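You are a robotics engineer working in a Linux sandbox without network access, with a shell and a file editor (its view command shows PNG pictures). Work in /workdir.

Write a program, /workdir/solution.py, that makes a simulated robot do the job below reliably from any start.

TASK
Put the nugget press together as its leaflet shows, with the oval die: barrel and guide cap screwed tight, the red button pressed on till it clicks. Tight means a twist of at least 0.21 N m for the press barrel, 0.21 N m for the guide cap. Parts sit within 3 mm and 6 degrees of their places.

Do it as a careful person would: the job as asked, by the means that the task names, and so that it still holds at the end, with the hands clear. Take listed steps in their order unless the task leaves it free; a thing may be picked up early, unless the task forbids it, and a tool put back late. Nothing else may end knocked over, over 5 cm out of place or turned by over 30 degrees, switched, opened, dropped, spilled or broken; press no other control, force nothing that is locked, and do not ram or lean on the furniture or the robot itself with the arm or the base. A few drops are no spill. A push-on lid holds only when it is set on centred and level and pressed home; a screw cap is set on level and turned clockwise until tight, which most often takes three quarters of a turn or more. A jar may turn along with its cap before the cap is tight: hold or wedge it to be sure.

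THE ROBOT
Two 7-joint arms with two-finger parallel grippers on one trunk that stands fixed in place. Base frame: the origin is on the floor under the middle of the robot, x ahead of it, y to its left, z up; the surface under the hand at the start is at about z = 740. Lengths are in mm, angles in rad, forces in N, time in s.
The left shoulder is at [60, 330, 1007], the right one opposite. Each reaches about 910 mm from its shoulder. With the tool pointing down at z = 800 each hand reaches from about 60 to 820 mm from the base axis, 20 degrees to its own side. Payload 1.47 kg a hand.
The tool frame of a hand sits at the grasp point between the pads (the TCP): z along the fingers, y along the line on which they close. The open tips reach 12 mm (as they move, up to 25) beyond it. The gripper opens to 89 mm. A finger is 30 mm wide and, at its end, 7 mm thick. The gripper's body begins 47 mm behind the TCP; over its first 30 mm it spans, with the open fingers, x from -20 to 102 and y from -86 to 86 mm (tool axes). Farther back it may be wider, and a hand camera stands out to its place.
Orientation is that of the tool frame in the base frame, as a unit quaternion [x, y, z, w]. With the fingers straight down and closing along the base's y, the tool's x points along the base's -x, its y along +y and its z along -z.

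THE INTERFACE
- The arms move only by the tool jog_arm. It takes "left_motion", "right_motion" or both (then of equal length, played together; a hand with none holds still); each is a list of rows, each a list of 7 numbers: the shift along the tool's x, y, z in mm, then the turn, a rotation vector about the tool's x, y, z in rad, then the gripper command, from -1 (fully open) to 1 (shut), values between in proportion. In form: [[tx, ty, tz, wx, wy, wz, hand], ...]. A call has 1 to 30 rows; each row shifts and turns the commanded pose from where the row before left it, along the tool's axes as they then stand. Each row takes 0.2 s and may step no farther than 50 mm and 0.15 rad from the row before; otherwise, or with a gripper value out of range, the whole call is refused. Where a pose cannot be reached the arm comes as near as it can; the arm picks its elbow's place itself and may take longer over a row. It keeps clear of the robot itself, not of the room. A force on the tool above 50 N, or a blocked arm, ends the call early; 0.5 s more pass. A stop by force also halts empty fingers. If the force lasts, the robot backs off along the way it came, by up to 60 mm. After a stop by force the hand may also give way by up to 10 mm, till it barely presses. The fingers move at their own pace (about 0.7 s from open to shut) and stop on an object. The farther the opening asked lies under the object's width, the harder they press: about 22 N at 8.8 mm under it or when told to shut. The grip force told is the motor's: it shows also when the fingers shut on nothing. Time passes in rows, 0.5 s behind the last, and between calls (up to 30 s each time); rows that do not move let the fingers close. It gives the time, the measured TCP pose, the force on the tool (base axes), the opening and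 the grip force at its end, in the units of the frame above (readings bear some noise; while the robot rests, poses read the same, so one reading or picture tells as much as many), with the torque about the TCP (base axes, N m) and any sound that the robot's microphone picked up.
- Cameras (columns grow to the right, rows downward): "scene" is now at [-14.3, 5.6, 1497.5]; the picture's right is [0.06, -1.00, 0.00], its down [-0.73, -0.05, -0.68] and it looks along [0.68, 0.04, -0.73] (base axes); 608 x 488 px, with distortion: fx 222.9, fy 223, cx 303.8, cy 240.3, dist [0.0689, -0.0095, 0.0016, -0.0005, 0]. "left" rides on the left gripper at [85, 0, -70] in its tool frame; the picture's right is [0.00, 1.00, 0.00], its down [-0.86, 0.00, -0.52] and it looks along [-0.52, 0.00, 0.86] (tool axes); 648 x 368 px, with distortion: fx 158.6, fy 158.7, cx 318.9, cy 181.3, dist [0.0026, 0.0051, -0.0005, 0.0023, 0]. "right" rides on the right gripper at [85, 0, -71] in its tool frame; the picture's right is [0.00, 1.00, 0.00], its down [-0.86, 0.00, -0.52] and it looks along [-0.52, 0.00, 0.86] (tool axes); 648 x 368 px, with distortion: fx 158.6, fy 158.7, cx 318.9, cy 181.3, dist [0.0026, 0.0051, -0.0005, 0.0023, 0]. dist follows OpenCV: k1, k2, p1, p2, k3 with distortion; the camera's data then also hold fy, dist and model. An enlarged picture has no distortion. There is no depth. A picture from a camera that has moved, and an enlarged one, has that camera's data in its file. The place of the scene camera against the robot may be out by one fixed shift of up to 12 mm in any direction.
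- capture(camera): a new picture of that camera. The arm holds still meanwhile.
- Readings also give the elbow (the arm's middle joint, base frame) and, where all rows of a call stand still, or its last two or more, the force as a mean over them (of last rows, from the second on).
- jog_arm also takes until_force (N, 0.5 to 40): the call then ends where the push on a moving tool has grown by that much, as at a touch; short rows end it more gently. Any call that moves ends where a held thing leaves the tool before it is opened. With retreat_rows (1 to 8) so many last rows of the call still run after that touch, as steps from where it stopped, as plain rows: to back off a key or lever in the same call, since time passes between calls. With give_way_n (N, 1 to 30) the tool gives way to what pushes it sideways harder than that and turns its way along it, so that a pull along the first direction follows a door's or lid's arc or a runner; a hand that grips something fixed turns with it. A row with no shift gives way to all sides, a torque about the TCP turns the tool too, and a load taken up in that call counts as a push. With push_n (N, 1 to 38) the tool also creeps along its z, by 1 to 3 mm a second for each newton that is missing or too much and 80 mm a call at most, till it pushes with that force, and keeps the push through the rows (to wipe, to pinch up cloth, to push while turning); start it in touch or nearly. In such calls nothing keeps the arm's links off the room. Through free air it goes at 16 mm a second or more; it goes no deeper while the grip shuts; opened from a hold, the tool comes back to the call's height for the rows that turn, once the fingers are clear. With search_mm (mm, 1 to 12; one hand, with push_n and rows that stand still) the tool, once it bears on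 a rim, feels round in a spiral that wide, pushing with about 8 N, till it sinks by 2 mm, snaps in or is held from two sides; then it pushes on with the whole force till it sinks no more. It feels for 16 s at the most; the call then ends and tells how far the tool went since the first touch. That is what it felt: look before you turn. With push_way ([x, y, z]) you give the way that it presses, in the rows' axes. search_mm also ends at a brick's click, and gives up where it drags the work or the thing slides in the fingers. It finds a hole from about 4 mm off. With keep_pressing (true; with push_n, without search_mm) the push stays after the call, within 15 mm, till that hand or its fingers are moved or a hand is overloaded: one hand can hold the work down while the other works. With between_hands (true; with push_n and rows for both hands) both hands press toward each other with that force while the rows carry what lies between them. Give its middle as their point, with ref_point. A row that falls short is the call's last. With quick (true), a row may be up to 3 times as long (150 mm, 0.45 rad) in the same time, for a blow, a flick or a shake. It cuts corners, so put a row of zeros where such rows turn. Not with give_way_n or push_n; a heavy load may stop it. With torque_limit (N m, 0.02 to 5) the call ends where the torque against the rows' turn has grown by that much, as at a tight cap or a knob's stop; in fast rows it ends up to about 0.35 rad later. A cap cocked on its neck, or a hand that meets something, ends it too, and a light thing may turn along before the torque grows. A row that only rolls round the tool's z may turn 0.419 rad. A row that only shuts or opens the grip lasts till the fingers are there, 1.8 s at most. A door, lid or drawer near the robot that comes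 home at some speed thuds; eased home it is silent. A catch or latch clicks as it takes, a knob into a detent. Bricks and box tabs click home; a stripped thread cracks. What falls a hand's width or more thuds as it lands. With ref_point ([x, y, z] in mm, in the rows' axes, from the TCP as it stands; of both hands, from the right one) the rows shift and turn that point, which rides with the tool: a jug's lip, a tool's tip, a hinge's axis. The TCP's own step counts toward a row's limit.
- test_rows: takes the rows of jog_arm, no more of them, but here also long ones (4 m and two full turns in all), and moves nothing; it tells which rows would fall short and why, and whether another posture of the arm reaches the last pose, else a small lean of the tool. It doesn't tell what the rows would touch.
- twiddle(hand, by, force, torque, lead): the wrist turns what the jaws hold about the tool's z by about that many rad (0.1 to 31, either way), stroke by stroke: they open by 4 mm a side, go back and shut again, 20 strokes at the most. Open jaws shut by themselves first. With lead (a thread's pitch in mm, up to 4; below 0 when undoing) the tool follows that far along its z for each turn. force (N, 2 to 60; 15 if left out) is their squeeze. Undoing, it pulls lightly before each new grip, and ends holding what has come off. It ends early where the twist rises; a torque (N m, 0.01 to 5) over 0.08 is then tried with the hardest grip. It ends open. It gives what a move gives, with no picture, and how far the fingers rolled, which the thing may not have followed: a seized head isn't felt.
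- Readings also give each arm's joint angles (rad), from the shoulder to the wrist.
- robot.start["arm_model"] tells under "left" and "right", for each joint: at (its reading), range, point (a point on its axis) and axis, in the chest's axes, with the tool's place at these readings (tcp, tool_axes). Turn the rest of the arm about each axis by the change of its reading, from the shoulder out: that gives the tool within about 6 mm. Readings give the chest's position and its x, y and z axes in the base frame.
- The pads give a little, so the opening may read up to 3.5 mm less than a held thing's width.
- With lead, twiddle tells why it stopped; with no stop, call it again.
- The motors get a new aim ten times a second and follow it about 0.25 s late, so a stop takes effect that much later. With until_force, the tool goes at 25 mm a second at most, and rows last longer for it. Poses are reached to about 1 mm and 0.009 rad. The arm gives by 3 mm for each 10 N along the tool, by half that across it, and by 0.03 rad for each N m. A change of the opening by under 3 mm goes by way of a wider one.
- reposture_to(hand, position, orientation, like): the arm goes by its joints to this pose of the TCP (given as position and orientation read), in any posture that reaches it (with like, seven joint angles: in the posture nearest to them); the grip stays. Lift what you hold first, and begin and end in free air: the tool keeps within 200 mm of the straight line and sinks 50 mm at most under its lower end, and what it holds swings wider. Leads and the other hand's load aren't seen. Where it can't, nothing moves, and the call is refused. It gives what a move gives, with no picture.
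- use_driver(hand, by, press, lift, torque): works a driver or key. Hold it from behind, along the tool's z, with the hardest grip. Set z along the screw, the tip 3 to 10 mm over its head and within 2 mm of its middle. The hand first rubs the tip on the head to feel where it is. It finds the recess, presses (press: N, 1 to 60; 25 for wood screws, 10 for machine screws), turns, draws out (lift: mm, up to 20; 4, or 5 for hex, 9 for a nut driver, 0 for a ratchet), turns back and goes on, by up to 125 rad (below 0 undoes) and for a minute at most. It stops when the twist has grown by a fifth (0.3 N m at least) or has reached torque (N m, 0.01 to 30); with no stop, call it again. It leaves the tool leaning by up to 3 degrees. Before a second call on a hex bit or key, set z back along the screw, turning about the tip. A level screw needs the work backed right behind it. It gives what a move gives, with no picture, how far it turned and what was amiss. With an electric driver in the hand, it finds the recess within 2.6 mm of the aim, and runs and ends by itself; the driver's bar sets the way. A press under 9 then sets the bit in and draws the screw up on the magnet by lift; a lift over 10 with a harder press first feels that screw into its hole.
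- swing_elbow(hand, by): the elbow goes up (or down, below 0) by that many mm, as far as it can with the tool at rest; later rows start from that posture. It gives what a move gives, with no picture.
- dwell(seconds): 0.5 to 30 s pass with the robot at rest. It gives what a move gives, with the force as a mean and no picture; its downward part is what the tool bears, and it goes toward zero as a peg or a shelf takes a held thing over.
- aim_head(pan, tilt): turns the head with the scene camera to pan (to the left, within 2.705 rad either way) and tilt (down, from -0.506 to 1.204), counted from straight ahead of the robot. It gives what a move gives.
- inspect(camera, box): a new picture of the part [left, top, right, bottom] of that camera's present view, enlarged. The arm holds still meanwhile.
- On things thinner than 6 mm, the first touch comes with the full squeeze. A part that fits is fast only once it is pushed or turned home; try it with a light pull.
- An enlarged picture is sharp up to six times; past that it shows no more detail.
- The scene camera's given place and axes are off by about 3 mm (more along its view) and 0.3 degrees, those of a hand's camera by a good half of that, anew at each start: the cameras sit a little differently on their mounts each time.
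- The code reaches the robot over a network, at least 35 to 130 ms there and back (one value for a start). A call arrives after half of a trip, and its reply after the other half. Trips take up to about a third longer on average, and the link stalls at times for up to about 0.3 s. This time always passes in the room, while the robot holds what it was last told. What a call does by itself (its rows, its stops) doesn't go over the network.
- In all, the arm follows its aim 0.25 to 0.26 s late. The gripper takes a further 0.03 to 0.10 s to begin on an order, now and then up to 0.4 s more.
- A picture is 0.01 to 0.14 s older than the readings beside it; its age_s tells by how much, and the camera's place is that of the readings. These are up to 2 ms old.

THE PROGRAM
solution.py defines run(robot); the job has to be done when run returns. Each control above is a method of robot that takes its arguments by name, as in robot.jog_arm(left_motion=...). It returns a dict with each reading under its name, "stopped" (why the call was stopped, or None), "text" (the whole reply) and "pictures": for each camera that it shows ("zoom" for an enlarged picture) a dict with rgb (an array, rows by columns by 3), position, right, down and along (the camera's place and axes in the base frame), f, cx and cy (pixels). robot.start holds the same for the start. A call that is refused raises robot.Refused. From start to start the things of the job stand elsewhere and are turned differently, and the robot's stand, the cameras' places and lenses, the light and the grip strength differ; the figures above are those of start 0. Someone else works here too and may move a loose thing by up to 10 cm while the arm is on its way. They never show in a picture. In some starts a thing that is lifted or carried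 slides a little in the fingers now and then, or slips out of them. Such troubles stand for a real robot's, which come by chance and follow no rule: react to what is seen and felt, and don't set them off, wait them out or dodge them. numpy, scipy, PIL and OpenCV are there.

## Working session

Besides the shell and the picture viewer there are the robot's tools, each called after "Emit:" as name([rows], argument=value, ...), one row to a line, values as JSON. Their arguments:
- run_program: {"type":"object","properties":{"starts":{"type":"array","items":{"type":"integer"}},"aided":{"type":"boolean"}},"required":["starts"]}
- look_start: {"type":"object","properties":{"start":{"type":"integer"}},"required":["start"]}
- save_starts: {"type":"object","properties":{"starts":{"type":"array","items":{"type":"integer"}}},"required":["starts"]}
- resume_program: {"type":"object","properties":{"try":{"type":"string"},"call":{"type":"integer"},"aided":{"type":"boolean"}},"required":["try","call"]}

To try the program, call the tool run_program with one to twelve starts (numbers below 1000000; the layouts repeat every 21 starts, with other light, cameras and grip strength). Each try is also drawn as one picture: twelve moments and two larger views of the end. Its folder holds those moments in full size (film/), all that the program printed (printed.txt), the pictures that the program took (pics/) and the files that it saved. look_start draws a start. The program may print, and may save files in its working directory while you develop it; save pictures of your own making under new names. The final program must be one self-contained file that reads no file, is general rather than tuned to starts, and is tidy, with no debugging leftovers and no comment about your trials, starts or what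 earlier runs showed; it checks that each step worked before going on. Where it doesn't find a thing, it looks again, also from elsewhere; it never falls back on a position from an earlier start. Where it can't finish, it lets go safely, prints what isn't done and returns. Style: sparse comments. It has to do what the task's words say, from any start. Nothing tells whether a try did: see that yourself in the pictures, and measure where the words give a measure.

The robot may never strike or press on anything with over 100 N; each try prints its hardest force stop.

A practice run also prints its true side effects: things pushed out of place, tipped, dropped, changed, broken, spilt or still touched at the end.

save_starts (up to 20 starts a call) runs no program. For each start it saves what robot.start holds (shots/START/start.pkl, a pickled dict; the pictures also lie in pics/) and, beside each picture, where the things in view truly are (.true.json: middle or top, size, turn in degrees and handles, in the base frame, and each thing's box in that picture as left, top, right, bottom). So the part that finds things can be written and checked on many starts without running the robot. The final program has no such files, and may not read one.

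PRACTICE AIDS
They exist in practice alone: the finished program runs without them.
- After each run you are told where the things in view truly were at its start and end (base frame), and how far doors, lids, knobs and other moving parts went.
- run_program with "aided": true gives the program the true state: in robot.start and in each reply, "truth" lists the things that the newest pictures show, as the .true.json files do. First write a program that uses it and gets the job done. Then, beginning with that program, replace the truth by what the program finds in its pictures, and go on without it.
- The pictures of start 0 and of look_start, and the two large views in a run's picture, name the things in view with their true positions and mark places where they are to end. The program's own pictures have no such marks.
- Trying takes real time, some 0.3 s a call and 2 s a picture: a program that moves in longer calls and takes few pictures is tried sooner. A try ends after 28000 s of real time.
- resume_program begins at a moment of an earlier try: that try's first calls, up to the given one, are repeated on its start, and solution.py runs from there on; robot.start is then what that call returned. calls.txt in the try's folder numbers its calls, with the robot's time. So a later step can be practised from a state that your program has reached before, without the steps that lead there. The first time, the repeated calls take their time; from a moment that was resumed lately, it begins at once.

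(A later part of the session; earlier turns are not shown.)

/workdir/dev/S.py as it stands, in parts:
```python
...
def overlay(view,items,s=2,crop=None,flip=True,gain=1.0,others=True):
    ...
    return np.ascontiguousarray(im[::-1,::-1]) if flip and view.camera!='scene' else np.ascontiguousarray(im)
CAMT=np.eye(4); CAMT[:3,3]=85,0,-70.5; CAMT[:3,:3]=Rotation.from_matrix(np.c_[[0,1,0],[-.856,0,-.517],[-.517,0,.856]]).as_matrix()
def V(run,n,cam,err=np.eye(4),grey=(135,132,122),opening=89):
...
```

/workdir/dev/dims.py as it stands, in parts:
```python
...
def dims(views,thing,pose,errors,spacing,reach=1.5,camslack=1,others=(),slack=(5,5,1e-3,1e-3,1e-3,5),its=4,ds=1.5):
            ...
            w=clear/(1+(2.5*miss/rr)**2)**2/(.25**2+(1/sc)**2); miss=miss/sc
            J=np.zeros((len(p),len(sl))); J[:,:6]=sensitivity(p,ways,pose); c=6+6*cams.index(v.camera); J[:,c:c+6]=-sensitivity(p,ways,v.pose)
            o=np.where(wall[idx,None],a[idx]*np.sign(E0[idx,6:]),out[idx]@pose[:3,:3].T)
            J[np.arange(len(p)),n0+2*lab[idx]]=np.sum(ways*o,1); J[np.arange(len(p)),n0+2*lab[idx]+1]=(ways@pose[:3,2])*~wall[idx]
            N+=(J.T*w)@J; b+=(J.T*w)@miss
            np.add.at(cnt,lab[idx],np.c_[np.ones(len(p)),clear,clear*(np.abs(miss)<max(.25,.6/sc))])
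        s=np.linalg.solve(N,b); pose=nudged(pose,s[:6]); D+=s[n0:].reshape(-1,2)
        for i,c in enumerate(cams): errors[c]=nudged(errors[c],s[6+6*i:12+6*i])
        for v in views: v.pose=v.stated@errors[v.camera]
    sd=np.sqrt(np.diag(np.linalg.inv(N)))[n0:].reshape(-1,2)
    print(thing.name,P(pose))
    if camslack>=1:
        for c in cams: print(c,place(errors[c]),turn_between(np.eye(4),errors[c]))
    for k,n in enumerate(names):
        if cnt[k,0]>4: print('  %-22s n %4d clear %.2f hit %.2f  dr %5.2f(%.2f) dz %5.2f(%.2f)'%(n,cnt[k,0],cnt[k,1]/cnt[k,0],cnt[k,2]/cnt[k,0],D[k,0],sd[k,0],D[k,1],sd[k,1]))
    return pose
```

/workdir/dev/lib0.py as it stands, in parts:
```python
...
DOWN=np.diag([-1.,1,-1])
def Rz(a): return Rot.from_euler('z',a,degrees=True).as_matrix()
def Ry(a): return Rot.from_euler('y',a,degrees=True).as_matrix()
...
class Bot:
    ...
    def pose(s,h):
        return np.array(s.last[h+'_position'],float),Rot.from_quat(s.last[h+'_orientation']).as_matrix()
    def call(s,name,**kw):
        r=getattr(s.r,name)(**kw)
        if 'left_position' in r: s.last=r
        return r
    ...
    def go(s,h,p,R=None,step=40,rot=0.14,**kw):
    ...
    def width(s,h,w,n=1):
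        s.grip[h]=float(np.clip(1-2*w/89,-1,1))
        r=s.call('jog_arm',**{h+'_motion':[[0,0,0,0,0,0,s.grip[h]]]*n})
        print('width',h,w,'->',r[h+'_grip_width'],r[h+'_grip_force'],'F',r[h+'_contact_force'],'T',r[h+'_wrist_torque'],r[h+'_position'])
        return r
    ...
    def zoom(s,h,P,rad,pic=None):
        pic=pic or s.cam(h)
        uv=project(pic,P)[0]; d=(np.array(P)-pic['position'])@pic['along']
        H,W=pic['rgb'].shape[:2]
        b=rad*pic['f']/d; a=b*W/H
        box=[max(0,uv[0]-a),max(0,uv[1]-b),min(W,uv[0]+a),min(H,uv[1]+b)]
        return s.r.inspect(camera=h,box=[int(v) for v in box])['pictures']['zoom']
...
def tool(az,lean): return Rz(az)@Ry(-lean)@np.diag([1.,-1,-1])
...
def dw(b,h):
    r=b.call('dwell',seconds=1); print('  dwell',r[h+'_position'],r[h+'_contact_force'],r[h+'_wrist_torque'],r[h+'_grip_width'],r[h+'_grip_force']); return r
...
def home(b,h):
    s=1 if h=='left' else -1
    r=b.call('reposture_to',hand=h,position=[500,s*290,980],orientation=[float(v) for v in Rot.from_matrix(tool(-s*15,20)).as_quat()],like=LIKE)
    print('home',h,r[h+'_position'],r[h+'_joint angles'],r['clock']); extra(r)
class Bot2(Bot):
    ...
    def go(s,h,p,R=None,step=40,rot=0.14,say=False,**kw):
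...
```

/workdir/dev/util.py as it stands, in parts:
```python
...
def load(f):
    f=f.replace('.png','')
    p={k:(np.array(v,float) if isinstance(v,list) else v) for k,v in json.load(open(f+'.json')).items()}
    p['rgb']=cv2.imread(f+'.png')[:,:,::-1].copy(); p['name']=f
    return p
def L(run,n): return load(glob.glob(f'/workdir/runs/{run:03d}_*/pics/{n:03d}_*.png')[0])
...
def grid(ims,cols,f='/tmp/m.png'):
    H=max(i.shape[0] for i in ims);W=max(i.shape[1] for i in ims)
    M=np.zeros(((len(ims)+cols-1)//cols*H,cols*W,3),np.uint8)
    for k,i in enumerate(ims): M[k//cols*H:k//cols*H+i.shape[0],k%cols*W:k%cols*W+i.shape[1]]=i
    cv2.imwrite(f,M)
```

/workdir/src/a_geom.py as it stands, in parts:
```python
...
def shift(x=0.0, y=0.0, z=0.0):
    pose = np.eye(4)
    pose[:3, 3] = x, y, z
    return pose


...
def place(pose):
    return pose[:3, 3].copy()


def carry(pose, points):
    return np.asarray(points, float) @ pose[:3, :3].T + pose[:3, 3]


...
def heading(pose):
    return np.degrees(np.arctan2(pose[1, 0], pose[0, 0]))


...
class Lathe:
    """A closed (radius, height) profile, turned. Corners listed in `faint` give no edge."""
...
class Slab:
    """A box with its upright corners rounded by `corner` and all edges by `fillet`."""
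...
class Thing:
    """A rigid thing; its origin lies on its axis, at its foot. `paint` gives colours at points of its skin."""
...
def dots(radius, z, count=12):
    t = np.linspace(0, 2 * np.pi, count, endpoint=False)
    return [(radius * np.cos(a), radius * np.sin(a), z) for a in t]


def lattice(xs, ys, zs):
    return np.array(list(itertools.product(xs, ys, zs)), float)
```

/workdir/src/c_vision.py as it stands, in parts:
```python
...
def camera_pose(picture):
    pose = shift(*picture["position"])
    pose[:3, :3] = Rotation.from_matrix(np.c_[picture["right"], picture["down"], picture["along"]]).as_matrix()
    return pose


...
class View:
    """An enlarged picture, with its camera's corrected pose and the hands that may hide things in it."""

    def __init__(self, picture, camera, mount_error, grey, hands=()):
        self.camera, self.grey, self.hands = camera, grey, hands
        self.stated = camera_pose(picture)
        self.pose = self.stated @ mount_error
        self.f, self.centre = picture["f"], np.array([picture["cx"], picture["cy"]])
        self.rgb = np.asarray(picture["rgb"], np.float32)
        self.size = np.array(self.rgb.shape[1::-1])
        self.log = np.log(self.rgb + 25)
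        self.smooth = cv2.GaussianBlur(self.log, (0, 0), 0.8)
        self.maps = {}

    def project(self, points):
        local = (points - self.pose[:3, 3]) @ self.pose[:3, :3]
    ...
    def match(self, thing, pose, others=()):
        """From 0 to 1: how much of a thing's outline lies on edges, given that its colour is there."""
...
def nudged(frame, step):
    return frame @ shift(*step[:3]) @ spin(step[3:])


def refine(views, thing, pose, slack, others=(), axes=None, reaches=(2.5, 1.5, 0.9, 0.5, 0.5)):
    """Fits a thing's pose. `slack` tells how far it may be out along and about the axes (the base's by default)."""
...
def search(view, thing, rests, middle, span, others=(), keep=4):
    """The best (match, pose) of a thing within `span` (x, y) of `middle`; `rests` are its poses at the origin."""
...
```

View /tmp/m.png

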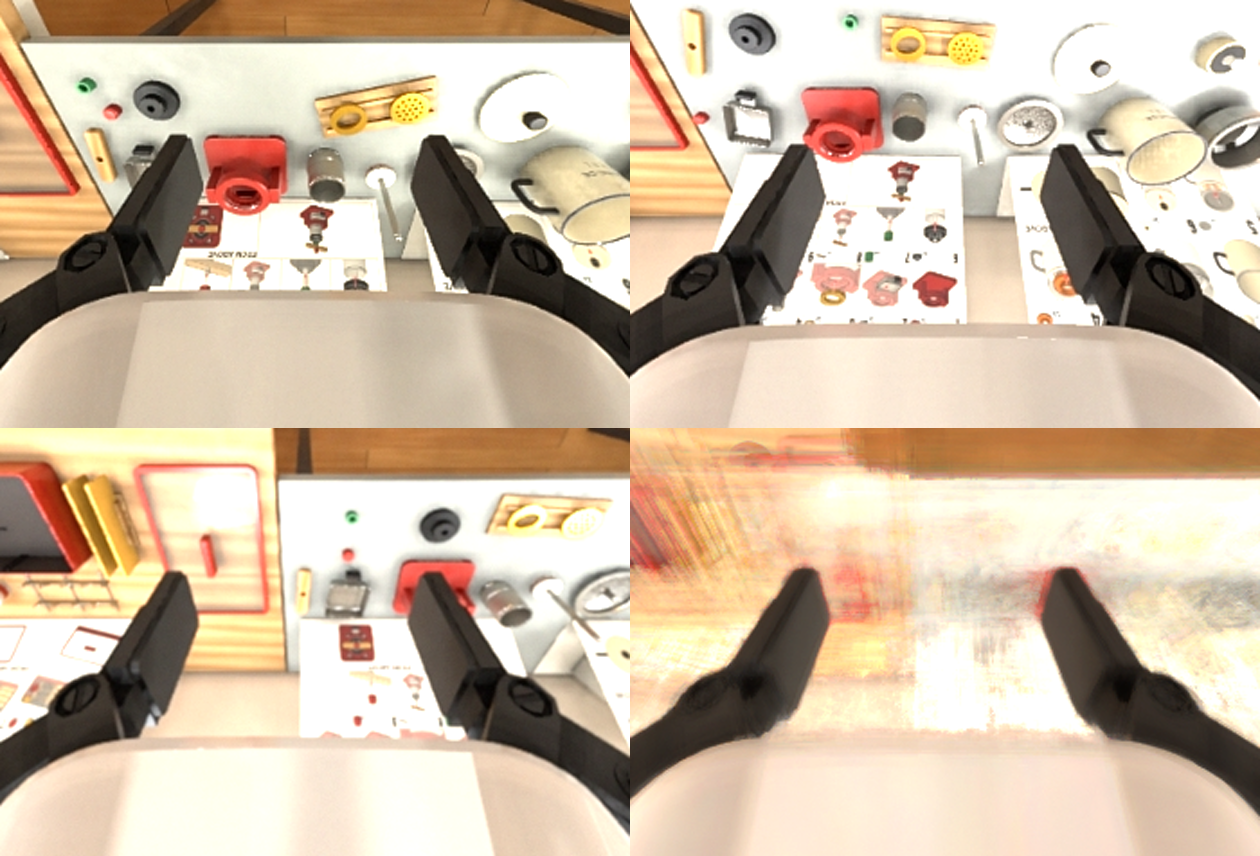

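```bash
cd /workdir && cat > dev/t1.py <<'E'
def run(robot):
    b=Bot2(robot); log=[]
    ring=np.array([723,30,790.])
    def view(h,P,az,lean,up,back,rad,near=False):
        R=tool(az,lean); u=Rz(az)@[1,0,0]
        if near: R=Rz(az)@Ry(-lean)@DOWN
        b.go(h,np.array(P)+[0,0,up]-back*u,R); r=b.call('dwell',seconds=1); p=b.zoom(h,P,rad)
        log.append((h,{k:v for k,v in r.items() if k not in('pictures','truth')},p))
    b.go('right',[400,-400,1050])
    view('left',ring,0,45,130,80,80,True); view('left',ring,-30,50,110,80,80,True)
    b.go('left',[400,400,1050],DOWN)
    view('right',ring,0,45,130,80,80,True); view('right',ring,30,50,110,80,80,True)
    b.go('right',[400,-400,1050],DOWN)
    for h,s in (('left',1),('right',-1)):
        home(b,h); b.cmd[h]=(np.array([500,s*290,980.]),tool(-s*15,20)); b.go(h,[400,s*480,1000])
    for h,s in (('left',1),('right',-1)):
        view(h,ring,-25*s,35,200,120,80); view(h,ring,25*s,35,95,10,70); view(h,ring,-25*s,35,70,0,70); view(h,ring,-75*s,35,95,10,70);view(h,ring,-25*s,55,90,90,70)
        view(h,ring,25*s,35,95,10,70); view(h,ring,-25*s,35,70,0,70); view(h,ring,-25*s,35,90,0,70); view(h,ring,-25*s,35,70,0,70);view(h,ring,-25*s,25,90,10,70); view(h,ring,-25*s,45,70,10,70)
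        b.go(h,[560,s*50,900],tool(-s*15,20))
        for w in (89,60,40,20,10):
            b.width(h,w); r=b.call('dwell',seconds=1)
            log.append((h,{k:v for k,v in r.items() if k not in('pictures','truth')},robot.inspect(camera=h,box=[219,150,419,264])['pictures']['zoom']))
        b.width(h,89)
        b.go(h,[400,s*480,1000],tool(-s*15,20))
    pickle.dump(log,open('log.pkl','wb'))
E
cat dev/lib0.py dev/t1.py > solution.py
```

```text
(no output)
```

Emit:
run_program(starts=[0,2], aided=true)

```text
start 0: the program ran to its end; ended at 152 s after 147 calls; force stops 0; side effects: none; picture: runs/014_start0/film.png
truly, at the start (base frame, mm): catch pan middle [722.0, -132.0, 751.0], turned -93.0 degrees; oval die middle [608.0, 189.0, 758.0], turned -57.0 degrees; press piston middle [735.0, 253.0, 801.0], turned -86.0 degrees; portion sleeve middle [559.0, -181.0, 747.0], turned 176.0 degrees; press handle middle [691.0, -207.0, 747.0], turned -6.0 degrees; press barrel middle [704.0, 158.0, 773.0], turned -88.0 degrees; guide cap middle [584.0, -89.0, 753.0], turned 85.0 degrees; handle button middle [603.0, -159.0, 748.0], turned 33.0 degrees; die board middle [598.0, 231.0, 747.0], turned -77.0 degrees; noodle die middle [588.0, 272.0, 758.0], turned -77.0 degrees; nugget press stand middle [713.0, 30.0, 772.0], turned -90.0 degrees; party box cover middle [628.0, -372.0, 757.0], turned 0.0 degrees; enamel pot cover middle [598.0, 440.0, 761.0], turned -90.0 degrees
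truly, at the end (base frame, mm): catch pan middle [722.0, -132.0, 751.0], turned -93.0 degrees; oval die middle [608.0, 189.0, 758.0], turned -57.0 degrees; press piston middle [735.0, 253.0, 801.0], turned -86.0 degrees; portion sleeve middle [559.0, -181.0, 747.0], turned 176.0 degrees; press handle middle [691.0, -207.0, 747.0], turned -6.0 degrees; press barrel middle [704.0, 158.0, 773.0], turned -88.0 degrees; guide cap middle [584.0, -89.0, 753.0], turned 85.0 degrees; handle button middle [603.0, -159.0, 748.0], turned 33.0 degrees; gold divider middle [568.0, -507.0, 768.0], turned -90.0 degrees; gold divider middle [568.0, -537.0, 768.0], turned -90.0 degrees; divider holder middle [568.0, -522.0, 749.0], turned -90.0 degrees; enamel pot cover middle [598.0, 440.0, 761.0], turned -90.0 degrees; charcoal cartridge middle [588.0, 630.0, 761.0], turned -90.0 degrees; party box cover middle [628.0, -372.0, 757.0], turned 0.0 degrees; noodle die middle [588.0, 272.0, 758.0], turned -77.0 degrees; oil filter pot middle [723.0, 525.0, 790.0], turned -90.0 degrees
home left [499.8, 289.8, 979.9] [0.101, -0.328, -0.031, 2.452, 0.089, 0.677, -0.255] 28.8
home right [500.7, -289.6, 979.5] [0.089, -0.326, -0.017, 2.454, 0.089, 0.668, -0.251] 34.3
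width left 89 -> 89.0 0.1 F [0.4, -0.6, 0.5] T [-0.01, -0.01, 0.03] [558.7, 49.9, 899.0]
width left 60 -> 60.0 0.2 F [0.5, -0.3, 0.0] T [-0.01, 0.0, -0.03] [558.6, 49.9, 899.0]
width left 40 -> 40.0 0.0 F [0.1, 0.1, -0.3] T [-0.02, -0.01, -0.01] [558.6, 49.9, 899.0]
width left 20 -> 19.7 0.1 F [-0.5, 0.3, -0.3] T [-0.01, 0.0, 0.0] [558.6, 49.9, 899.0]
width left 10 -> 10.1 0.1 F [0.2, 0.6, -0.1] T [-0.02, -0.01, -0.01] [558.6, 49.9, 899.0]
width left 89 -> 88.9 0.0 F [-0.1, -0.3, 0.1] T [-0.03, -0.05, -0.01] [558.6, 49.9, 899.0]
go r [614.24 -20.71 990.  ] -> [614.4 -23.7 990.5] F [0.1, -1.1, 0.4] T [-0.03, 0.01, 0.01] w 88.8 
width right 89 -> 88.8 0.0 F [0.7, 0.2, -0.5] T [0.01, 0.01, -0.01] [561.1, -48.1, 899.1]
width right 60 -> 60.0 0.0 F [0.5, 0.0, 0.0] T [-0.01, -0.01, -0.03] [561.2, -48.1, 899.1]
width right 40 -> 40.2 0.0 F [-0.2, -0.2, 0.0] T [0.01, -0.01, 0.02] [561.2, -48.1, 899.1]
width right 20 -> 19.9 0.2 F [0.0, 0.4, 0.6] T [0.0, 0.0, 0.0] [561.2, -48.1, 899.1]
width right 10 -> 10.0 0.1 F [0.4, 0.2, 0.4] T [-0.02, -0.02, 0.0] [561.2, -48.1, 899.1]
width right 89 -> 88.8 0.0 F [0.1, 0.3, -0.6] T [0.01, 0.02, 0.0] [561.2, -48.1, 899.1]

start 2: the program ran to its end; ended at 166 s after 147 calls; force stops 0; side effects: none; picture: runs/014_start2/film.png
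truly, at the start (base frame, mm): catch pan middle [727.0, -127.0, 751.0], turned -97.0 degrees; oval die middle [558.0, 139.0, 758.0], turned -74.0 degrees; press piston middle [711.0, 241.0, 801.0], turned 15.0 degrees; portion sleeve middle [559.0, -132.0, 747.0], turned 103.0 degrees; press handle middle [725.0, -212.0, 747.0], turned -4.0 degrees; press barrel middle [727.0, 156.0, 773.0], turned -81.0 degrees; guide cap middle [577.0, 14.0, 753.0], turned -110.0 degrees; handle button middle [637.0, -132.0, 748.0], turned -70.0 degrees; noodle die middle [564.0, 224.0, 758.0], turned -94.0 degrees; die board middle [561.0, 181.0, 747.0], turned -94.0 degrees; nugget press stand middle [713.0, 30.0, 772.0], turned -90.0 degrees; party box cover middle [628.0, -372.0, 757.0], turned 0.0 degrees; enamel pot cover middle [598.0, 440.0, 761.0], turned -90.0 degrees
truly, at the end (base frame, mm): catch pan middle [727.0, -127.0, 751.0], turned -97.0 degrees; oval die middle [558.0, 139.0, 758.0], turned -74.0 degrees; press piston middle [711.0, 241.0, 801.0], turned 15.0 degrees; portion sleeve middle [559.0, -132.0, 747.0], turned 103.0 degrees; press handle middle [725.0, -212.0, 747.0], turned -4.0 degrees; press barrel middle [727.0, 156.0, 773.0], turned -81.0 degrees; guide cap middle [577.0, 14.0, 753.0], turned -110.0 degrees; handle button middle [637.0, -132.0, 748.0], turned -70.0 degrees; gold divider middle [568.0, -507.0, 768.0], turned -90.0 degrees; gold divider middle [568.0, -537.0, 768.0], turned -90.0 degrees; divider holder middle [568.0, -522.0, 749.0], turned -90.0 degrees; enamel pot cover middle [598.0, 440.0, 761.0], turned -90.0 degrees; charcoal cartridge middle [588.0, 630.0, 761.0], turned -90.0 degrees; party box cover middle [628.0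, -372.0, 757.0], turned 0.0 degrees; noodle die middle [564.0, 224.0, 758.0], turned -94.0 degrees; oil filter pot middle [723.0, 525.0, 790.0], turned -90.0 degrees
home left [499.8, 289.9, 980.4] [0.093, -0.328, -0.024, 2.452, 0.093, 0.677, -0.251] 28.7
home right [499.9, -290.1, 979.9] [0.086, -0.326, -0.016, 2.454, 0.093, 0.674, -0.255] 34.4
width left 89 -> 88.8 0.1 F [-0.7, 0.5, 0.1] T [-0.04, 0.03, -0.01] [559.2, 48.5, 900.1]
width left 60 -> 60.2 0.0 F [-0.7, -0.9, -0.3] T [-0.03, -0.04, 0.01] [559.2, 48.5, 900.1]
width left 40 -> 40.1 0.0 F [0.3, -0.2, -0.1] T [-0.03, 0.01, 0.01] [559.2, 48.5, 900.1]
width left 20 -> 19.9 0.1 F [0.1, -0.1, 0.1] T [0.0, -0.01, 0.01] [559.2, 48.5, 900.1]
width left 10 -> 10.2 0.1 F [0.2, -0.1, 0.0] T [-0.01, 0.0, 0.02] [559.2, 48.5, 900.1]
width left 89 -> 88.4 0.0 F [-0.6, -0.2, -0.8] T [0.01, 0.02, 0.03] [559.2, 48.5, 900.1]
go r [641.43  -8.04 880.  ] -> [643.7 -10.9 881.3] F [0.1, -0.9, 0.9] T [0.04, 0.04, 0.09] w 88.8 
go r [560. -50. 900.] -> [557.8 -50.  902.2] F [-0.8, -0.6, -0.1] T [-0.02, 0.03, 0.0] w 88.8 
width right 89 -> 88.8 0.0 F [-0.2, -0.1, 0.0] T [0.0, 0.0, 0.03] [557.9, -50.3, 901.8]
width right 60 -> 59.8 0.1 F [-0.3, 0.4, 0.2] T [0.02, 0.0, -0.01] [558.0, -50.1, 901.7]
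width right 40 -> 40.1 0.0 F [0.2, 0.1, -0.5] T [-0.01, 0.0, 0.03] [557.9, -50.4, 901.6]
width right 20 -> 20.1 0.1 F [0.2, 0.5, -0.8] T [0.01, 0.01, 0.01] [557.9, -50.4, 901.6]
width right 10 -> 10.0 0.1 F [0.5, 0.2, 0.5] T [-0.02, 0.02, -0.02] [557.9, -50.4, 901.6]
width right 89 -> 88.6 0.1 F [-0.5, -0.4, 0.9] T [0.02, 0.0, 0.0] [557.9, -50.4, 901.6]
go r [ 400. -480. 1000.] -> [ 397.9 -480.7  997.9] F [0.3, -1.2, -0.5] T [0.0, 0.01, 0.0] w 88.6
```

```bash
cd /workdir && ls runs/014_start0 && cat > /tmp/a.py <<'E'
import sys; sys.path.insert(0,'/workdir/dev')
from dims import *
import pickle
T=Thing("stand", [
    Lathe((21, 46), (42.5, 46), (42.5, 62), (40.5, 64), (30.4, 64), (28.4, 62), (28.4, 56), (26.8, 56),
          (26.8, 50), (21, 50),faint=(0,5,6)),
    Slab((-74.5, 54.5), (-64.5, 64.5), (0, 14), 14, 2),
    Slab((-15, 15), (41, 55.5), (12, 60), 2, 2), Slab((-15, 15), (-55.5, -41), (12, 60), 2, 2)],
    paint=[("red", dots(35, 64) + list(lattice([-62, -50], [-52, 52], [14])))], period=360, spacing=3)
true=shift(723,30,740)
np.set_printoptions(precision=1,floatmode='fixed',sign=' ')
for st in (0,2):
  log=pickle.load(open(f'runs/014_start{st}/log.pkl','rb'))
  for c in ('left','right'):
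   for k,(h,r,p) in enumerate(log):
    if h!=c or r[h+'_position'][0]<562 and abs(abs(r[h+'_position'][1])-50)<3: continue
    TT=shift(*r[h+'_position']); TT[:3,:3]=Rotation.from_quat(r[h+'_orientation']).as_matrix()
    v=View(p,h,np.eye(4),np.array([135,132,122],np.float32),[(TT,89)])
    m,q=search(v,T,[shift(z=740)],place(true),(8,8),keep=1)
    if q is None: print('none');continue
    q=refine([v],T,q,np.array([5,5,5,.3,.3,2]),reaches=(2,1.5,1.5,1,1,.7,.5,.5,.5)); m=v.match(T,q)
    ring=np.array([0,0,60.]); dw=carry(q,ring)-carry(true,ring)
    d=dw@v.pose[:3,:3]; loc=carry(inv(v.pose),carry(true,ring)); d0=d-loc*d[2]/loc[2]
    print(st,h[0],k,'m %.2f'%m,'cam in tool',place(inv(TT)@v.pose),'ring',loc,'off world',dw,'cam',d,'lat',d0[:2],'az %.0f'%heading(TT))
E
python /tmp/a.py
```

```text
calls.txt
film
film.png
log.pkl
pics
printed.txt
solution.py
0 l 0 m 0.58 cam in tool [ 85.2   1.0 -69.8] ring [  0.1 -58.1 209.9] off world [ 0.5  2.6 -2.4] cam [ 2.6 -2.2  1.0] lat [ 2.6 -1.9] az -180
0 l 1 m 0.46 cam in tool [ 86.1   1.3 -70.0] ring [ -0.6 -48.4 198.6] off world [-1.0  3.5 -1.4] cam [ 2.5 -1.8 -2.4] lat [ 2.5 -2.4] az 150
0 l 4 m 0.73 cam in tool [ 84.7  -1.2 -69.8] ring [  2.1 -70.2 299.3] off world [ 0.8 -0.4 -1.0] cam [-0.0 -0.8  1.1] lat [-0.0 -0.6] az -25
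0 l 5 m 0.76 cam in tool [ 85.4  -0.9 -69.1] ring [   2.0   32.4  188.2] off world [ 3.1  1.6 -1.7] cam [-0.2 -3.3  1.9] lat [-0.2 -3.7] az 25
0 l 6 m 0.70 cam in tool [ 84.7  -1.3 -70.1] ring [   1.9   39.4  163.4] off world [ 2.3 -0.5 -1.5] cam [-0.5 -2.2  1.7] lat [-0.6 -2.6] az -25
0 l 7 m 0.64 cam in tool [ 84.0  -0.8 -70.8] ring [   0.2   32.1  189.7] off world [-0.2 -1.4 -1.1] cam [ 0.6 -1.2  1.2] lat [ 0.6 -1.4] az -75
0 l 8 m 0.65 cam in tool [ 84.6  -1.1 -70.2] ring [  1.3 -13.6 212.8] off world [ 1.8 -0.5 -0.7] cam [-0.3 -1.4  1.4] lat [-0.4 -1.3] az -25
0 l 9 m 0.76 cam in tool [ 85.6  -1.2 -69.5] ring [   1.0   32.7  189.3] off world [ 2.9  1.7 -1.4] cam [-0.3 -3.3  1.6] lat [-0.3 -3.5] az 25
0 l 10 m 0.70 cam in tool [ 84.7  -1.1 -70.1] ring [   0.5   40.6  162.6] off world [ 2.1 -0.7 -1.5] cam [-0.3 -2.1  1.7] lat [-0.3 -2.5] az -25
0 l 11 m 0.68 cam in tool [ 84.8  -0.9 -70.1] ring [ -0.1  41.8 183.0] off world [ 2.1 -0.5 -1.2] cam [-0.4 -2.0  1.4] lat [-0.4 -2.3] az -25
0 l 12 m 0.70 cam in tool [ 84.7  -1.3 -69.9] ring [   0.8   40.9  164.2] off world [ 2.5 -0.5 -1.5] cam [-0.6 -2.3  1.7] lat [-0.6 -2.8] az -25
0 l 13 m 0.67 cam in tool [ 84.8  -1.5 -70.0] ring [   1.8   18.0  182.3] off world [ 1.9 -0.3 -1.9] cam [-0.5 -2.0  1.7] lat [-0.5 -2.2] az -25
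0 l 14 m 0.70 cam in tool [ 84.7  -1.3 -70.0] ring [   1.3   42.0  165.3] off world [ 2.6 -0.4 -1.0] cam [-0.7 -2.2  1.6] lat [-0.7 -2.6] az -25
0 r 2 m 0.65 cam in tool [ 85.8   0.2 -70.9] ring [ -0.6 -59.3 212.3] off world [ 1.2  1.6 -1.5] cam [ 1.6 -1.2  1.5] lat [ 1.6 -0.8] az -180
0 r 3 m 0.62 cam in tool [ 85.9  -0.1 -70.9] ring [ -3.0 -49.4 199.1] off world [ 0.3  2.3 -1.4] cam [ 1.9 -1.2  1.6] lat [ 1.9 -0.8] az -150
0 r 20 m 0.77 cam in tool [ 84.3  -0.7 -70.5] ring [ -1.9 -72.8 301.9] off world [-0.1 -0.1 -1.2] cam [ 0.1  0.2  1.1] lat [ 0.1  0.5] az 25
0 r 21 m 0.71 cam in tool [ 84.0   0.4 -70.5] ring [ -1.5  31.5 188.9] off world [-0.1 -1.2 -2.2] cam [ 1.2 -0.3  2.2] lat [ 1.2 -0.6] az -25
0 r 22 m 0.70 cam in tool [ 84.3  -0.2 -70.4] ring [   0.3   39.0  163.2] off world [ 1.0 -0.2 -2.3] cam [ 0.7 -0.7  2.4] lat [ 0.7 -1.3] az 25
0 r 23 m 0.80 cam in tool [ 84.3  -0.9 -70.4] ring [   1.4   30.8  188.8] off world [ 0.4  1.2 -2.1] cam [ 0.1 -1.1  2.2] lat [ 0.1 -1.5] az 75
0 r 24 m 0.66 cam in tool [ 84.5  -0.3 -70.8] ring [ -1.1 -14.5 212.0] off world [ 0.8 -0.0 -1.3] cam [ 0.4 -0.1  1.5] lat [ 0.4 -0.0] az 25
0 r 25 m 0.71 cam in tool [ 84.0   0.3 -70.6] ring [ -0.2  31.7 189.2] off world [-0.3 -1.1 -2.0] cam [ 1.1 -0.1  2.0] lat [ 1.1 -0.4] az -25
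0 r 26 m 0.70 cam in tool [ 84.1  -0.1 -70.5] ring [ -0.2  39.6 163.5] off world [ 0.9 -0.2 -2.1] cam [ 0.5 -0.6  2.2] lat [ 0.5 -1.1] az 25
0 r 27 m 0.73 cam in tool [ 83.7  -0.3 -70.5] ring [   0.1   40.7  183.5] off world [ 0.7 -0.2 -2.2] cam [ 0.5 -0.3  2.3] lat [ 0.5 -0.8] az 25
0 r 28 m 0.69 cam in tool [ 84.1  -0.3 -70.6] ring [   1.1   39.8  164.4] off world [ 1.0 -0.2 -2.2] cam [ 0.6 -0.6  2.2] lat [ 0.6 -1.2] az 25
0 r 29 m 0.71 cam in tool [ 84.1  -0.4 -70.5] ring [ -0.2  17.8 182.4] off world [ 0.4 -0.3 -2.2] cam [ 0.5 -0.5  2.1] lat [ 0.5 -0.7] az 25
0 r 30 m 0.75 cam in tool [ 84.1  -0.2 -70.7] ring [   1.0   40.3  165.6] off world [ 1.0 -0.0 -1.9] cam [ 0.5 -0.4  2.0] lat [ 0.4 -0.9] az 25
2 l 0 m 0.59 cam in tool [ 86.8   0.2 -71.0] ring [ -1.5 -59.2 212.1] off world [ 0.7 -0.0 -1.6] cam [-0.0 -1.4  1.1] lat [-0.0 -1.1] az -180
2 l 1 m 0.58 cam in tool [ 86.6  -0.8 -71.0] ring [  0.6 -48.5 200.2] off world [-0.7 -0.8 -1.4] cam [-1.0 -1.4 -0.0] lat [-1.0 -1.4] az 150
2 l 4 m 0.76 cam in tool [ 83.5   0.5 -70.8] ring [  1.0 -70.4 301.1] off world [-1.1  1.3 -2.3] cam [-0.7  1.7  2.2] lat [-0.7  2.2] az -25
2 l 5 m 0.76 cam in tool [ 83.4  -0.6 -70.8] ring [   0.6   30.2  188.8] off world [-1.0  1.7 -3.0] cam [-2.0  0.4  2.9] lat [-2.0 -0.1] az 25
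2 l 6 m 0.36 cam in tool [ 83.2   0.7 -70.8] ring [ -0.7  38.6 162.8] off world [-0.3 -0.0 -0.5] cam [ 0.1  0.3  0.5] lat [ 0.1  0.1] az -25
2 l 7 m 0.46 cam in tool [ 84.5   1.6 -70.3] ring [ -0.7  31.3 188.2] off world [-0.3  0.0 -2.0] cam [ 0.3  0.2  2.0] lat [ 0.3 -0.1] az -75
2 l 8 m 0.62 cam in tool [ 83.8   0.9 -71.4] ring [ -1.3 -14.7 213.1] off world [-0.3  0.7 -2.4] cam [-0.5  1.5  2.0] lat [-0.5  1.6] az -25
2 l 9 m 0.74 cam in tool [ 83.5  -0.6 -71.0] ring [ -0.1  29.9 189.0] off world [-1.0  1.8 -2.9] cam [-2.1  0.4  2.9] lat [-2.1 -0.1] az 25
2 l 10 m 0.38 cam in tool [ 83.4   0.6 -70.7] ring [ -0.1  38.2 163.0] off world [-0.3  0.1 -0.5] cam [-0.0  0.3  0.5] lat [-0.0  0.2] az -25
2 l 11 m 0.39 cam in tool [ 83.3   0.6 -70.6] ring [ -0.3  39.5 183.2] off world [-0.3 -0.1 -0.3] cam [ 0.2  0.2  0.3] lat [ 0.2  0.1] az -25
2 l 12 m 0.36 cam in tool [ 83.5   0.8 -70.4] ring [   1.2   38.3  164.1] off world [-0.2 -0.1 -0.4] cam [ 0.2  0.1  0.4] lat [ 0.2  0.0] az -25
2 l 13 m 0.41 cam in tool [ 83.5   0.7 -70.5] ring [   0.7   16.4  182.5] off world [-0.4  0.6 -1.6] cam [-0.4  0.4  1.6] lat [-0.4  0.3] az -25
2 l 14 m 0.70 cam in tool [ 83.5   0.8 -71.0] ring [   0.3   39.8  164.9] off world [-0.1  0.6 -3.0] cam [-0.5  1.1  2.8] lat [-0.5  0.4] az -25
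2 r 2 m 0.59 cam in tool [ 85.4  -1.1 -69.8] ring [  1.5 -60.8 208.7] off world [ 1.7 -1.1  0.7] cam [-1.1  1.1  1.5] lat [-1.1  1.5] az 180
2 r 3 m 0.57 cam in tool [ 85.8  -0.9 -70.6] ring [  0.9 -50.4 198.6] off world [ 2.9  0.1  0.4] cam [-1.3  0.8  2.5] lat [-1.3  1.4] az -150
2 r 20 m 0.68 cam in tool [ 84.7   1.0 -70.0] ring [ -0.8 -71.3 302.3] off world [-1.9 -0.5 -0.6] cam [-0.4  2.0  0.5] lat [-0.4  2.1] az 25
2 r 21 m 0.62 cam in tool [ 85.2   0.7 -69.3] ring [ -1.8  32.7 190.6] off world [-0.5  0.8 -1.2] cam [-0.5  0.9  1.2] lat [-0.4  0.7] az -25
2 r 22 m 0.62 cam in tool [ 84.7   1.0 -70.3] ring [ -0.1  41.3 163.8] off world [-0.7  0.1 -1.3] cam [-0.4  0.7  1.2] lat [-0.4  0.4] az 25
2 r 23 m 0.77 cam in tool [ 83.9   0.4 -70.4] ring [ -0.2  30.9 189.2] off world [-0.6 -1.1 -1.2] cam [-0.3  1.3  1.1] lat [-0.3  1.1] az 75
2 r 24 m 0.58 cam in tool [ 84.5   1.1 -70.2] ring [ -1.7 -12.8 213.7] off world [-1.0  0.0 -1.4] cam [-0.4  1.4  1.0] lat [-0.4  1.4] az 25
2 r 25 m 0.65 cam in tool [ 85.4   0.7 -69.6] ring [ -0.8  33.1 189.7] off world [-0.3  0.7 -1.1] cam [-0.5  0.6  1.1] lat [-0.5  0.4] az -25
2 r 26 m 0.63 cam in tool [ 84.4   0.9 -70.0] ring [ -1.1  39.9 162.9] off world [-0.6  0.0 -1.3] cam [-0.3  0.6  1.3] lat [-0.2  0.3] az 25
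2 r 27 m 0.64 cam in tool [ 84.4   1.0 -70.3] ring [ -0.7  41.2 182.2] off world [-0.6 -0.2 -1.0] cam [-0.1  0.7  1.0] lat [-0.1  0.5] az 25
2 r 28 m 0.64 cam in tool [ 84.7   0.8 -70.3] ring [   0.2   40.2  161.8] off world [-0.7  0.0 -1.2] cam [-0.3  0.7  1.2] lat [-0.3  0.4] az 25
2 r 29 m 0.66 cam in tool [ 84.7   0.9 -69.9] ring [   0.0   18.6  180.5] off world [-0.9 -0.1 -1.0] cam [-0.3  0.8  1.1] lat [-0.3  0.6] az 25
2 r 30 m 0.68 cam in tool [ 84.6   0.9 -70.3] ring [ -0.5  40.4 163.7] off world [-0.7 -0.2 -1.3] cam [-0.1  1.0  1.1] lat [-0.1  0.7] az 25
```

```bash
cd /workdir && cat > /tmp/a.py <<'E'
import sys; sys.path.insert(0,'/workdir/dev')
from dims import *
import pickle
from scipy.optimize import least_squares
T=Thing("stand", [
    Lathe((21, 46), (42.5, 46), (42.5, 62), (40.5, 64), (30.4, 64), (28.4, 62), (28.4, 56), (26.8, 56),
          (26.8, 50), (21, 50),faint=(0,5,6)),
    Slab((-74.5, 54.5), (-64.5, 64.5), (0, 14), 14, 2),
    Slab((-15, 15), (41, 55.5), (12, 60), 2, 2), Slab((-15, 15), (-55.5, -41), (12, 60), 2, 2)],
    paint=[("red", dots(35, 64) + list(lattice([-62, -50], [-52, 52], [14])))], period=360, spacing=3)
true=shift(723,30,740)
np.set_printoptions(precision=2,floatmode='fixed',sign=' ')
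D={}
for st in (0,2):
  log=pickle.load(open(f'runs/014_start{st}/log.pkl','rb'))
  for k,(h,r,p) in enumerate(log):
    if r[h+'_position'][0]<562 and abs(abs(r[h+'_position'][1])-50)<3: continue
    TT=shift(*r[h+'_position']); TT[:3,:3]=Rotation.from_quat(r[h+'_orientation']).as_matrix()
    v=View(p,h,np.eye(4),np.array([135,132,122],np.float32),[(TT,89)])
    best=(0,)
    for dz in (-3,0):
        m,q=search(v,T,[shift(z=740+dz)],place(true),(8,8),keep=1)
        q=refine([v],T,q,np.array([5,5,5,.3,.3,2]),reaches=(1.5,1,1,.7,.5,.5)); m=v.match(T,q)
        if m>best[0]: best=m,q
    D.setdefault((st,h),[]).append((TT,v.pose,best[1],best[0],np.array(r[h+'_joint angles'])))
pickle.dump(D,open('/tmp/D.pkl','wb'))
E
python /tmp/a.py; cat > /tmp/b.py <<'E'
import sys; sys.path.insert(0,'/workdir/dev')
from S import *
import pickle
from scipy.optimize import least_squares
D=pickle.load(open('/tmp/D.pkl','rb')); true=shift(723,30,740)
np.set_printoptions(precision=2,floatmode='fixed',sign=' ')
for key,rows in D.items():
  for mode in ('cam','tcp'):
    def res(x):
        out=[]
        for TT,C,q,m,j in rows:
            seen=carry(inv(C)@q,[0,0,55.])
            base=C if mode=='cam' else TT@CAMT
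            pred=carry(inv(nudged(base,x[:6])),np.array([723,30,795])+x[6:9])
            e=seen-pred; lat=e-seen*e[2]/seen[2]
            out.append([lat[0],lat[1],e[2]*.4])
        return np.r_[np.ravel(out),x[:6]/[2,2,2,.2,.2,.2]*.15,x[6:]*.05]
    s=least_squares(res,np.zeros(9)); r=s.fun[:-9].reshape(-1,3)
    print(key,mode,'mount',s.x[:6],'world',s.x[6:],'rms',r.std(0),'max',np.abs(r).max(0), 'minmatch %.2f'%min(r[3] for r in rows))
  print('   cam-tcp world',[np.round(place(C)-carry(TT,[85,0,-70.]),1).tolist() for TT,C,q,m,j in rows][:7])
E
python /tmp/b.py
```

```text
(0, 'left') cam mount [-0.51  3.76 -1.53  0.38 -0.17 -0.04] world [ 0.21  1.53 -0.33] rms [ 0.11  0.15  0.13] max [ 0.25  0.36  0.39] minmatch 0.62
(0, 'left') tcp mount [-0.84  2.88 -1.63  0.19 -0.05  0.02] world [-0.06  0.24  0.42] rms [ 0.13  0.17  0.12] max [ 0.24  0.52  0.42] minmatch 0.62
   cam-tcp world [[-0.0, 1.0, -0.3], [0.0, 1.5, -0.8], [0.4, 1.2, -0.4], [0.4, 1.2, -0.5], [0.3, 1.3, -0.1], [0.4, 1.4, 0.1], [0.2, 1.2, -0.2]]
(0, 'right') cam mount [-1.91  1.49 -2.06  0.14  0.23 -0.07] world [-0.78  0.37 -0.19] rms [ 0.07  0.14  0.18] max [ 0.16  0.27  0.46] minmatch 0.61
(0, 'right') tcp mount [-1.59  1.63 -2.12  0.17  0.17 -0.07] world [ 0.06  0.24  0.28] rms [ 0.09  0.23  0.17] max [ 0.20  0.57  0.45] minmatch 0.61
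   cam-tcp world [[-1.2, 0.2, 0.1], [-1.0, -0.7, -0.1], [-1.1, 0.3, -0.0], [-1.2, 0.1, -0.2], [-0.9, -0.2, -0.1], [-1.1, -0.5, -0.1], [-1.0, -0.1, 0.1]]
(2, 'left') cam mount [ 0.67  1.33 -2.69  0.19  0.02 -0.05] world [-1.52  0.60 -0.67] rms [ 0.09  0.13  0.20] max [ 0.16  0.28  0.51] minmatch 0.58
(2, 'left') tcp mount [ 1.66  1.03 -3.09  0.08 -0.26  0.06] world [ 0.03  0.35  0.44] rms [ 0.11  0.21  0.17] max [ 0.21  0.43  0.48] minmatch 0.58
   cam-tcp world [[-2.0, 0.2, -0.5], [-2.0, 0.2, -0.6], [-1.7, 0.2, -0.2], [-1.9, -0.2, -0.2], [-2.1, 0.2, -0.4], [-1.7, 0.2, -0.0], [-2.0, -0.0, -0.2]]
(2, 'right') cam mount [ 1.01 -0.02 -1.10  0.34 -0.08  0.19] world [ 0.38 -0.23 -0.33] rms [ 0.08  0.13  0.18] max [ 0.13  0.21  0.44] minmatch 0.57
(2, 'right') tcp mount [ 0.88  0.02 -1.05  0.37 -0.06  0.07] world [ 0.14  0.28  0.14] rms [ 0.09  0.17  0.22] max [ 0.17  0.36  0.58] minmatch 0.57
   cam-tcp world [[-0.2, -1.1, -0.4], [-0.4, -1.3, -0.2], [0.2, -1.0, -0.1], [0.2, -0.8, -0.5], [0.0, -1.1, 0.0], [0.1, -1.2, -0.3], [0.0, -1.2, -0.3]]
```

```bash
cd /workdir
python - <<'E'
import re
s=open('/workdir/src/c_vision.py').read()
s=s.replace('''    """An enlarged picture, with its camera's corrected pose and the hands that may hide things in it."""

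    def __init__(self, picture, camera, mount_error, grey, hands=()):
        self.camera, self.grey, self.hands = camera, grey, hands
        self.stated = camera_pose(picture)
        self.pose = self.stated @ mount_error
''','''    """An enlarged picture from a camera at `carrier @ mount`, with the hands that may hide things in it."""

    def __init__(self, picture, camera, carrier, mount, grey, hands=()):
        self.camera, self.carrier, self.grey, self.hands = camera, carrier, grey, hands
        self.pose = carrier @ mount
''')
open('/workdir/src/c_vision.py','w').write(s)
s=open('/workdir/dev/S.py').read()
s=s[:s.index('def V(')]+'''def tcp(r,h):
    T=shift(*r[h+'_position']); T[:3,:3]=Rotation.from_quat(r[h+'_orientation']).as_matrix(); return T
GREY=np.array((135,132,122),np.float32)
def V(run,n,cam,err=np.eye(4),grey=GREY,opening=89):
    # old pictures without readings: start 0 only, stated pose minus its world offset
    p=L(run,n); C=camera_pose(p)
    if cam=='scene': return View(p,cam,C,err,grey)
    T=shift(*{'left':(-.3,-1.25,.3),'right':(1.05,.1,.05)}[cam])@C@inv(CAMT)
    v=View(p,cam,T@CAMT,err,grey,[(T,opening)]); return v
def logviews(st,run=14):
    import pickle; out=[]
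    for h,r,p in pickle.load(open(f'/workdir/runs/{run:03d}_start{st}/log.pkl','rb')):
        if r[h+'_position'][0]<562 and abs(abs(r[h+'_position'][1])-50)<3: continue
        out.append(View(p,h+str(st),tcp(r,h)@CAMT,np.eye(4),GREY,[(tcp(r,h),89)]))
    return out
'''
s=s.replace('85,0,-70.5','85,0,-70')
open('/workdir/dev/S.py','w').write(s)
s=open('/workdir/dev/dims.py').read().replace('v.stated@','v.carrier@')
open('/workdir/dev/dims.py','w').write(s)
E
cat > /tmp/a.py <<'E'
import sys; sys.path.insert(0,'/workdir/dev')
from dims import *
import pickle
errors={'left0':[-0.84,2.88,-1.63,0.19,-0.05,0.02],'right0':[-1.59,1.63,-2.12,0.17,0.17,-0.07],'left2':[1.66,1.03,-3.09,0.08,-0.26,0.06],'right2':[0.88,0.02,-1.05,0.37,-0.06,0.07]}
errors={k:nudged(np.eye(4),np.array(v)+[0,.3,0,0,0,0]) for k,v in errors.items()}
views=logviews(0)+logviews(2)
for n in (13,16,20): v=V(4,n,'left'); v.camera='left0'; views.append(v)
for v in views: v.pose=v.carrier@errors[v.camera]
T=Thing("stand", [
    Lathe((21, 46), (42.5, 46), (42.5, 62), (40.5, 64), (30.4, 64), (28.4, 62), (28.4, 56), (26.8, 56),
          (26.8, 50), (21, 50),faint=(0,5,6)),
    Slab((-74.5, 54.5), (-64.5, 64.5), (0, 14), 14, 2),
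    Slab((-15, 15), (41, 55.5), (12, 60), 2, 2), Slab((-15, 15), (-55.5, -41), (12, 60), 2, 2)],
    paint=[("red", dots(35, 64) + list(lattice([-62, -50], [-52, 52], [14])))], period=360, spacing=3)
pose=dims(views,T,shift(723,30.25,740),errors,3,reach=1.2,its=5)
pickle.dump(errors,open('/tmp/err3.pkl','wb'))
grid([overlay(v,[(T,pose)],2,crop=(640,560)) for v in (views[0],views[6],views[-3],views[-2])],2)
E
python /tmp/a.py; python -c "
import pickle;print(pickle.load(open('/workdir/shots/0/start.pkl','rb'))['pictures']['left']['along'])"
```

```text
stand [722.99  30.27 740.     0.01   0.  ]
left0 [-0.9   2.15 -3.12] [-0.04 -0.06 -0.  ]
left2 [ 1.57  0.17 -4.59] [-0.19 -0.21 -0.03]
right0 [-1.6   0.9  -3.85] [-0.08  0.16  0.01]
right2 [ 0.8  -0.7  -2.79] [ 0.11 -0.05  0.05]
  (0, 'r42.5', 46.0)     n  621 clear 0.56 hit 0.34  dr  0.06(0.05) dz -0.72(0.15)
  (0, 'r42.5', 62.0)     n 4583 clear 0.84 hit 0.69  dr  0.43(0.02) dz -0.12(0.03)
  (0, 'r40.5', 64.0)     n 4620 clear 0.83 hit 0.73  dr  0.47(0.01) dz -0.11(0.03)
  (0, 'r30.4', 64.0)     n 3465 clear 0.86 hit 0.77  dr  0.30(0.01) dz  0.01(0.04)
  (0, 'r26.8', 56.0)     n 2784 clear 0.92 hit 0.57  dr  0.18(0.02) dz -1.12(0.05)
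  (0, 'r26.8', 50.0)     n 2522 clear 0.90 hit 0.68  dr  0.39(0.02) dz -0.12(0.06)
  (0, 'r21.0', 50.0)     n 2140 clear 0.92 hit 0.77  dr -0.10(0.02) dz -0.08(0.06)
  (1, 'c', 2.0)          n    8 clear 0.69 hit 0.45  dr  0.43(0.26) dz -0.37(1.14)
  (1, 'y', 2.0)          n   77 clear 0.72 hit 0.47  dr -0.07(0.30) dz  0.33(1.32)
  (1, 'x-', 2.0)         n  164 clear 0.98 hit 0.75  dr  0.12(0.06) dz -1.04(0.27)
  (1, 'x+', 12.0)        n 1433 clear 0.96 hit 0.85  dr  0.20(0.03) dz -0.29(0.14)
  (1, 'c', 12.0)         n  581 clear 0.98 hit 0.83  dr -0.29(0.07) dz -0.27(0.20)
  (1, 'y', 12.0)         n 2486 clear 0.94 hit 0.71  dr  0.41(0.03) dz -0.19(0.10)
  (1, 'x-', 12.0)        n 1324 clear 0.99 hit 0.86  dr  0.42(0.05) dz -0.12(0.11)
  (2, 'y', 14.0)         n   10 clear 0.92 hit 0.45  dr  0.24(0.24) dz -0.01(1.50)
  (2, 'x+', 14.0)        n   27 clear 0.78 hit 0.35  dr -0.42(0.20) dz  0.03(1.46)
  (2, 'c', 58.0)         n  101 clear 0.77 hit 0.55  dr -0.16(0.08) dz  0.32(0.32)
  (2, 'y', 58.0)         n  440 clear 0.96 hit 0.81  dr  0.40(0.08) dz  0.79(0.22)
  (2, 'x-', 58.0)        n  138 clear 0.94 hit 0.61  dr -0.02(0.06) dz -0.24(0.20)
  (2, 'x+', 58.0)        n  163 clear 0.87 hit 0.58  dr -0.64(0.06) dz  1.98(0.32)
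  (3, 'c', 14.0)         n    7 clear 0.99 hit 0.57  dr  0.99(0.28) dz  0.09(1.48)
  (3, 'y', 14.0)         n   12 clear 0.87 hit 0.50  dr  0.21(0.25) dz  0.01(1.50)
  (3, 'x+', 14.0)        n   43 clear 0.84 hit 0.38  dr -0.55(0.17) dz -0.01(1.47)
  (3, 'c', 58.0)         n   94 clear 0.95 hit 0.45  dr  0.18(0.08) dz  2.39(0.23)
  (3, 'y', 58.0)         n  437 clear 0.97 hit 0.79  dr  0.32(0.07) dz  0.88(0.21)
  (3, 'x-', 58.0)        n  138 clear 0.95 hit 0.76  dr  0.36(0.06) dz  1.15(0.23)
  (3, 'x+', 58.0)        n  163 clear 0.91 hit 0.74  dr -0.23(0.05) dz  2.10(0.16)
[ 5.17e-01  6.00e-04 -8.56e-01]
```

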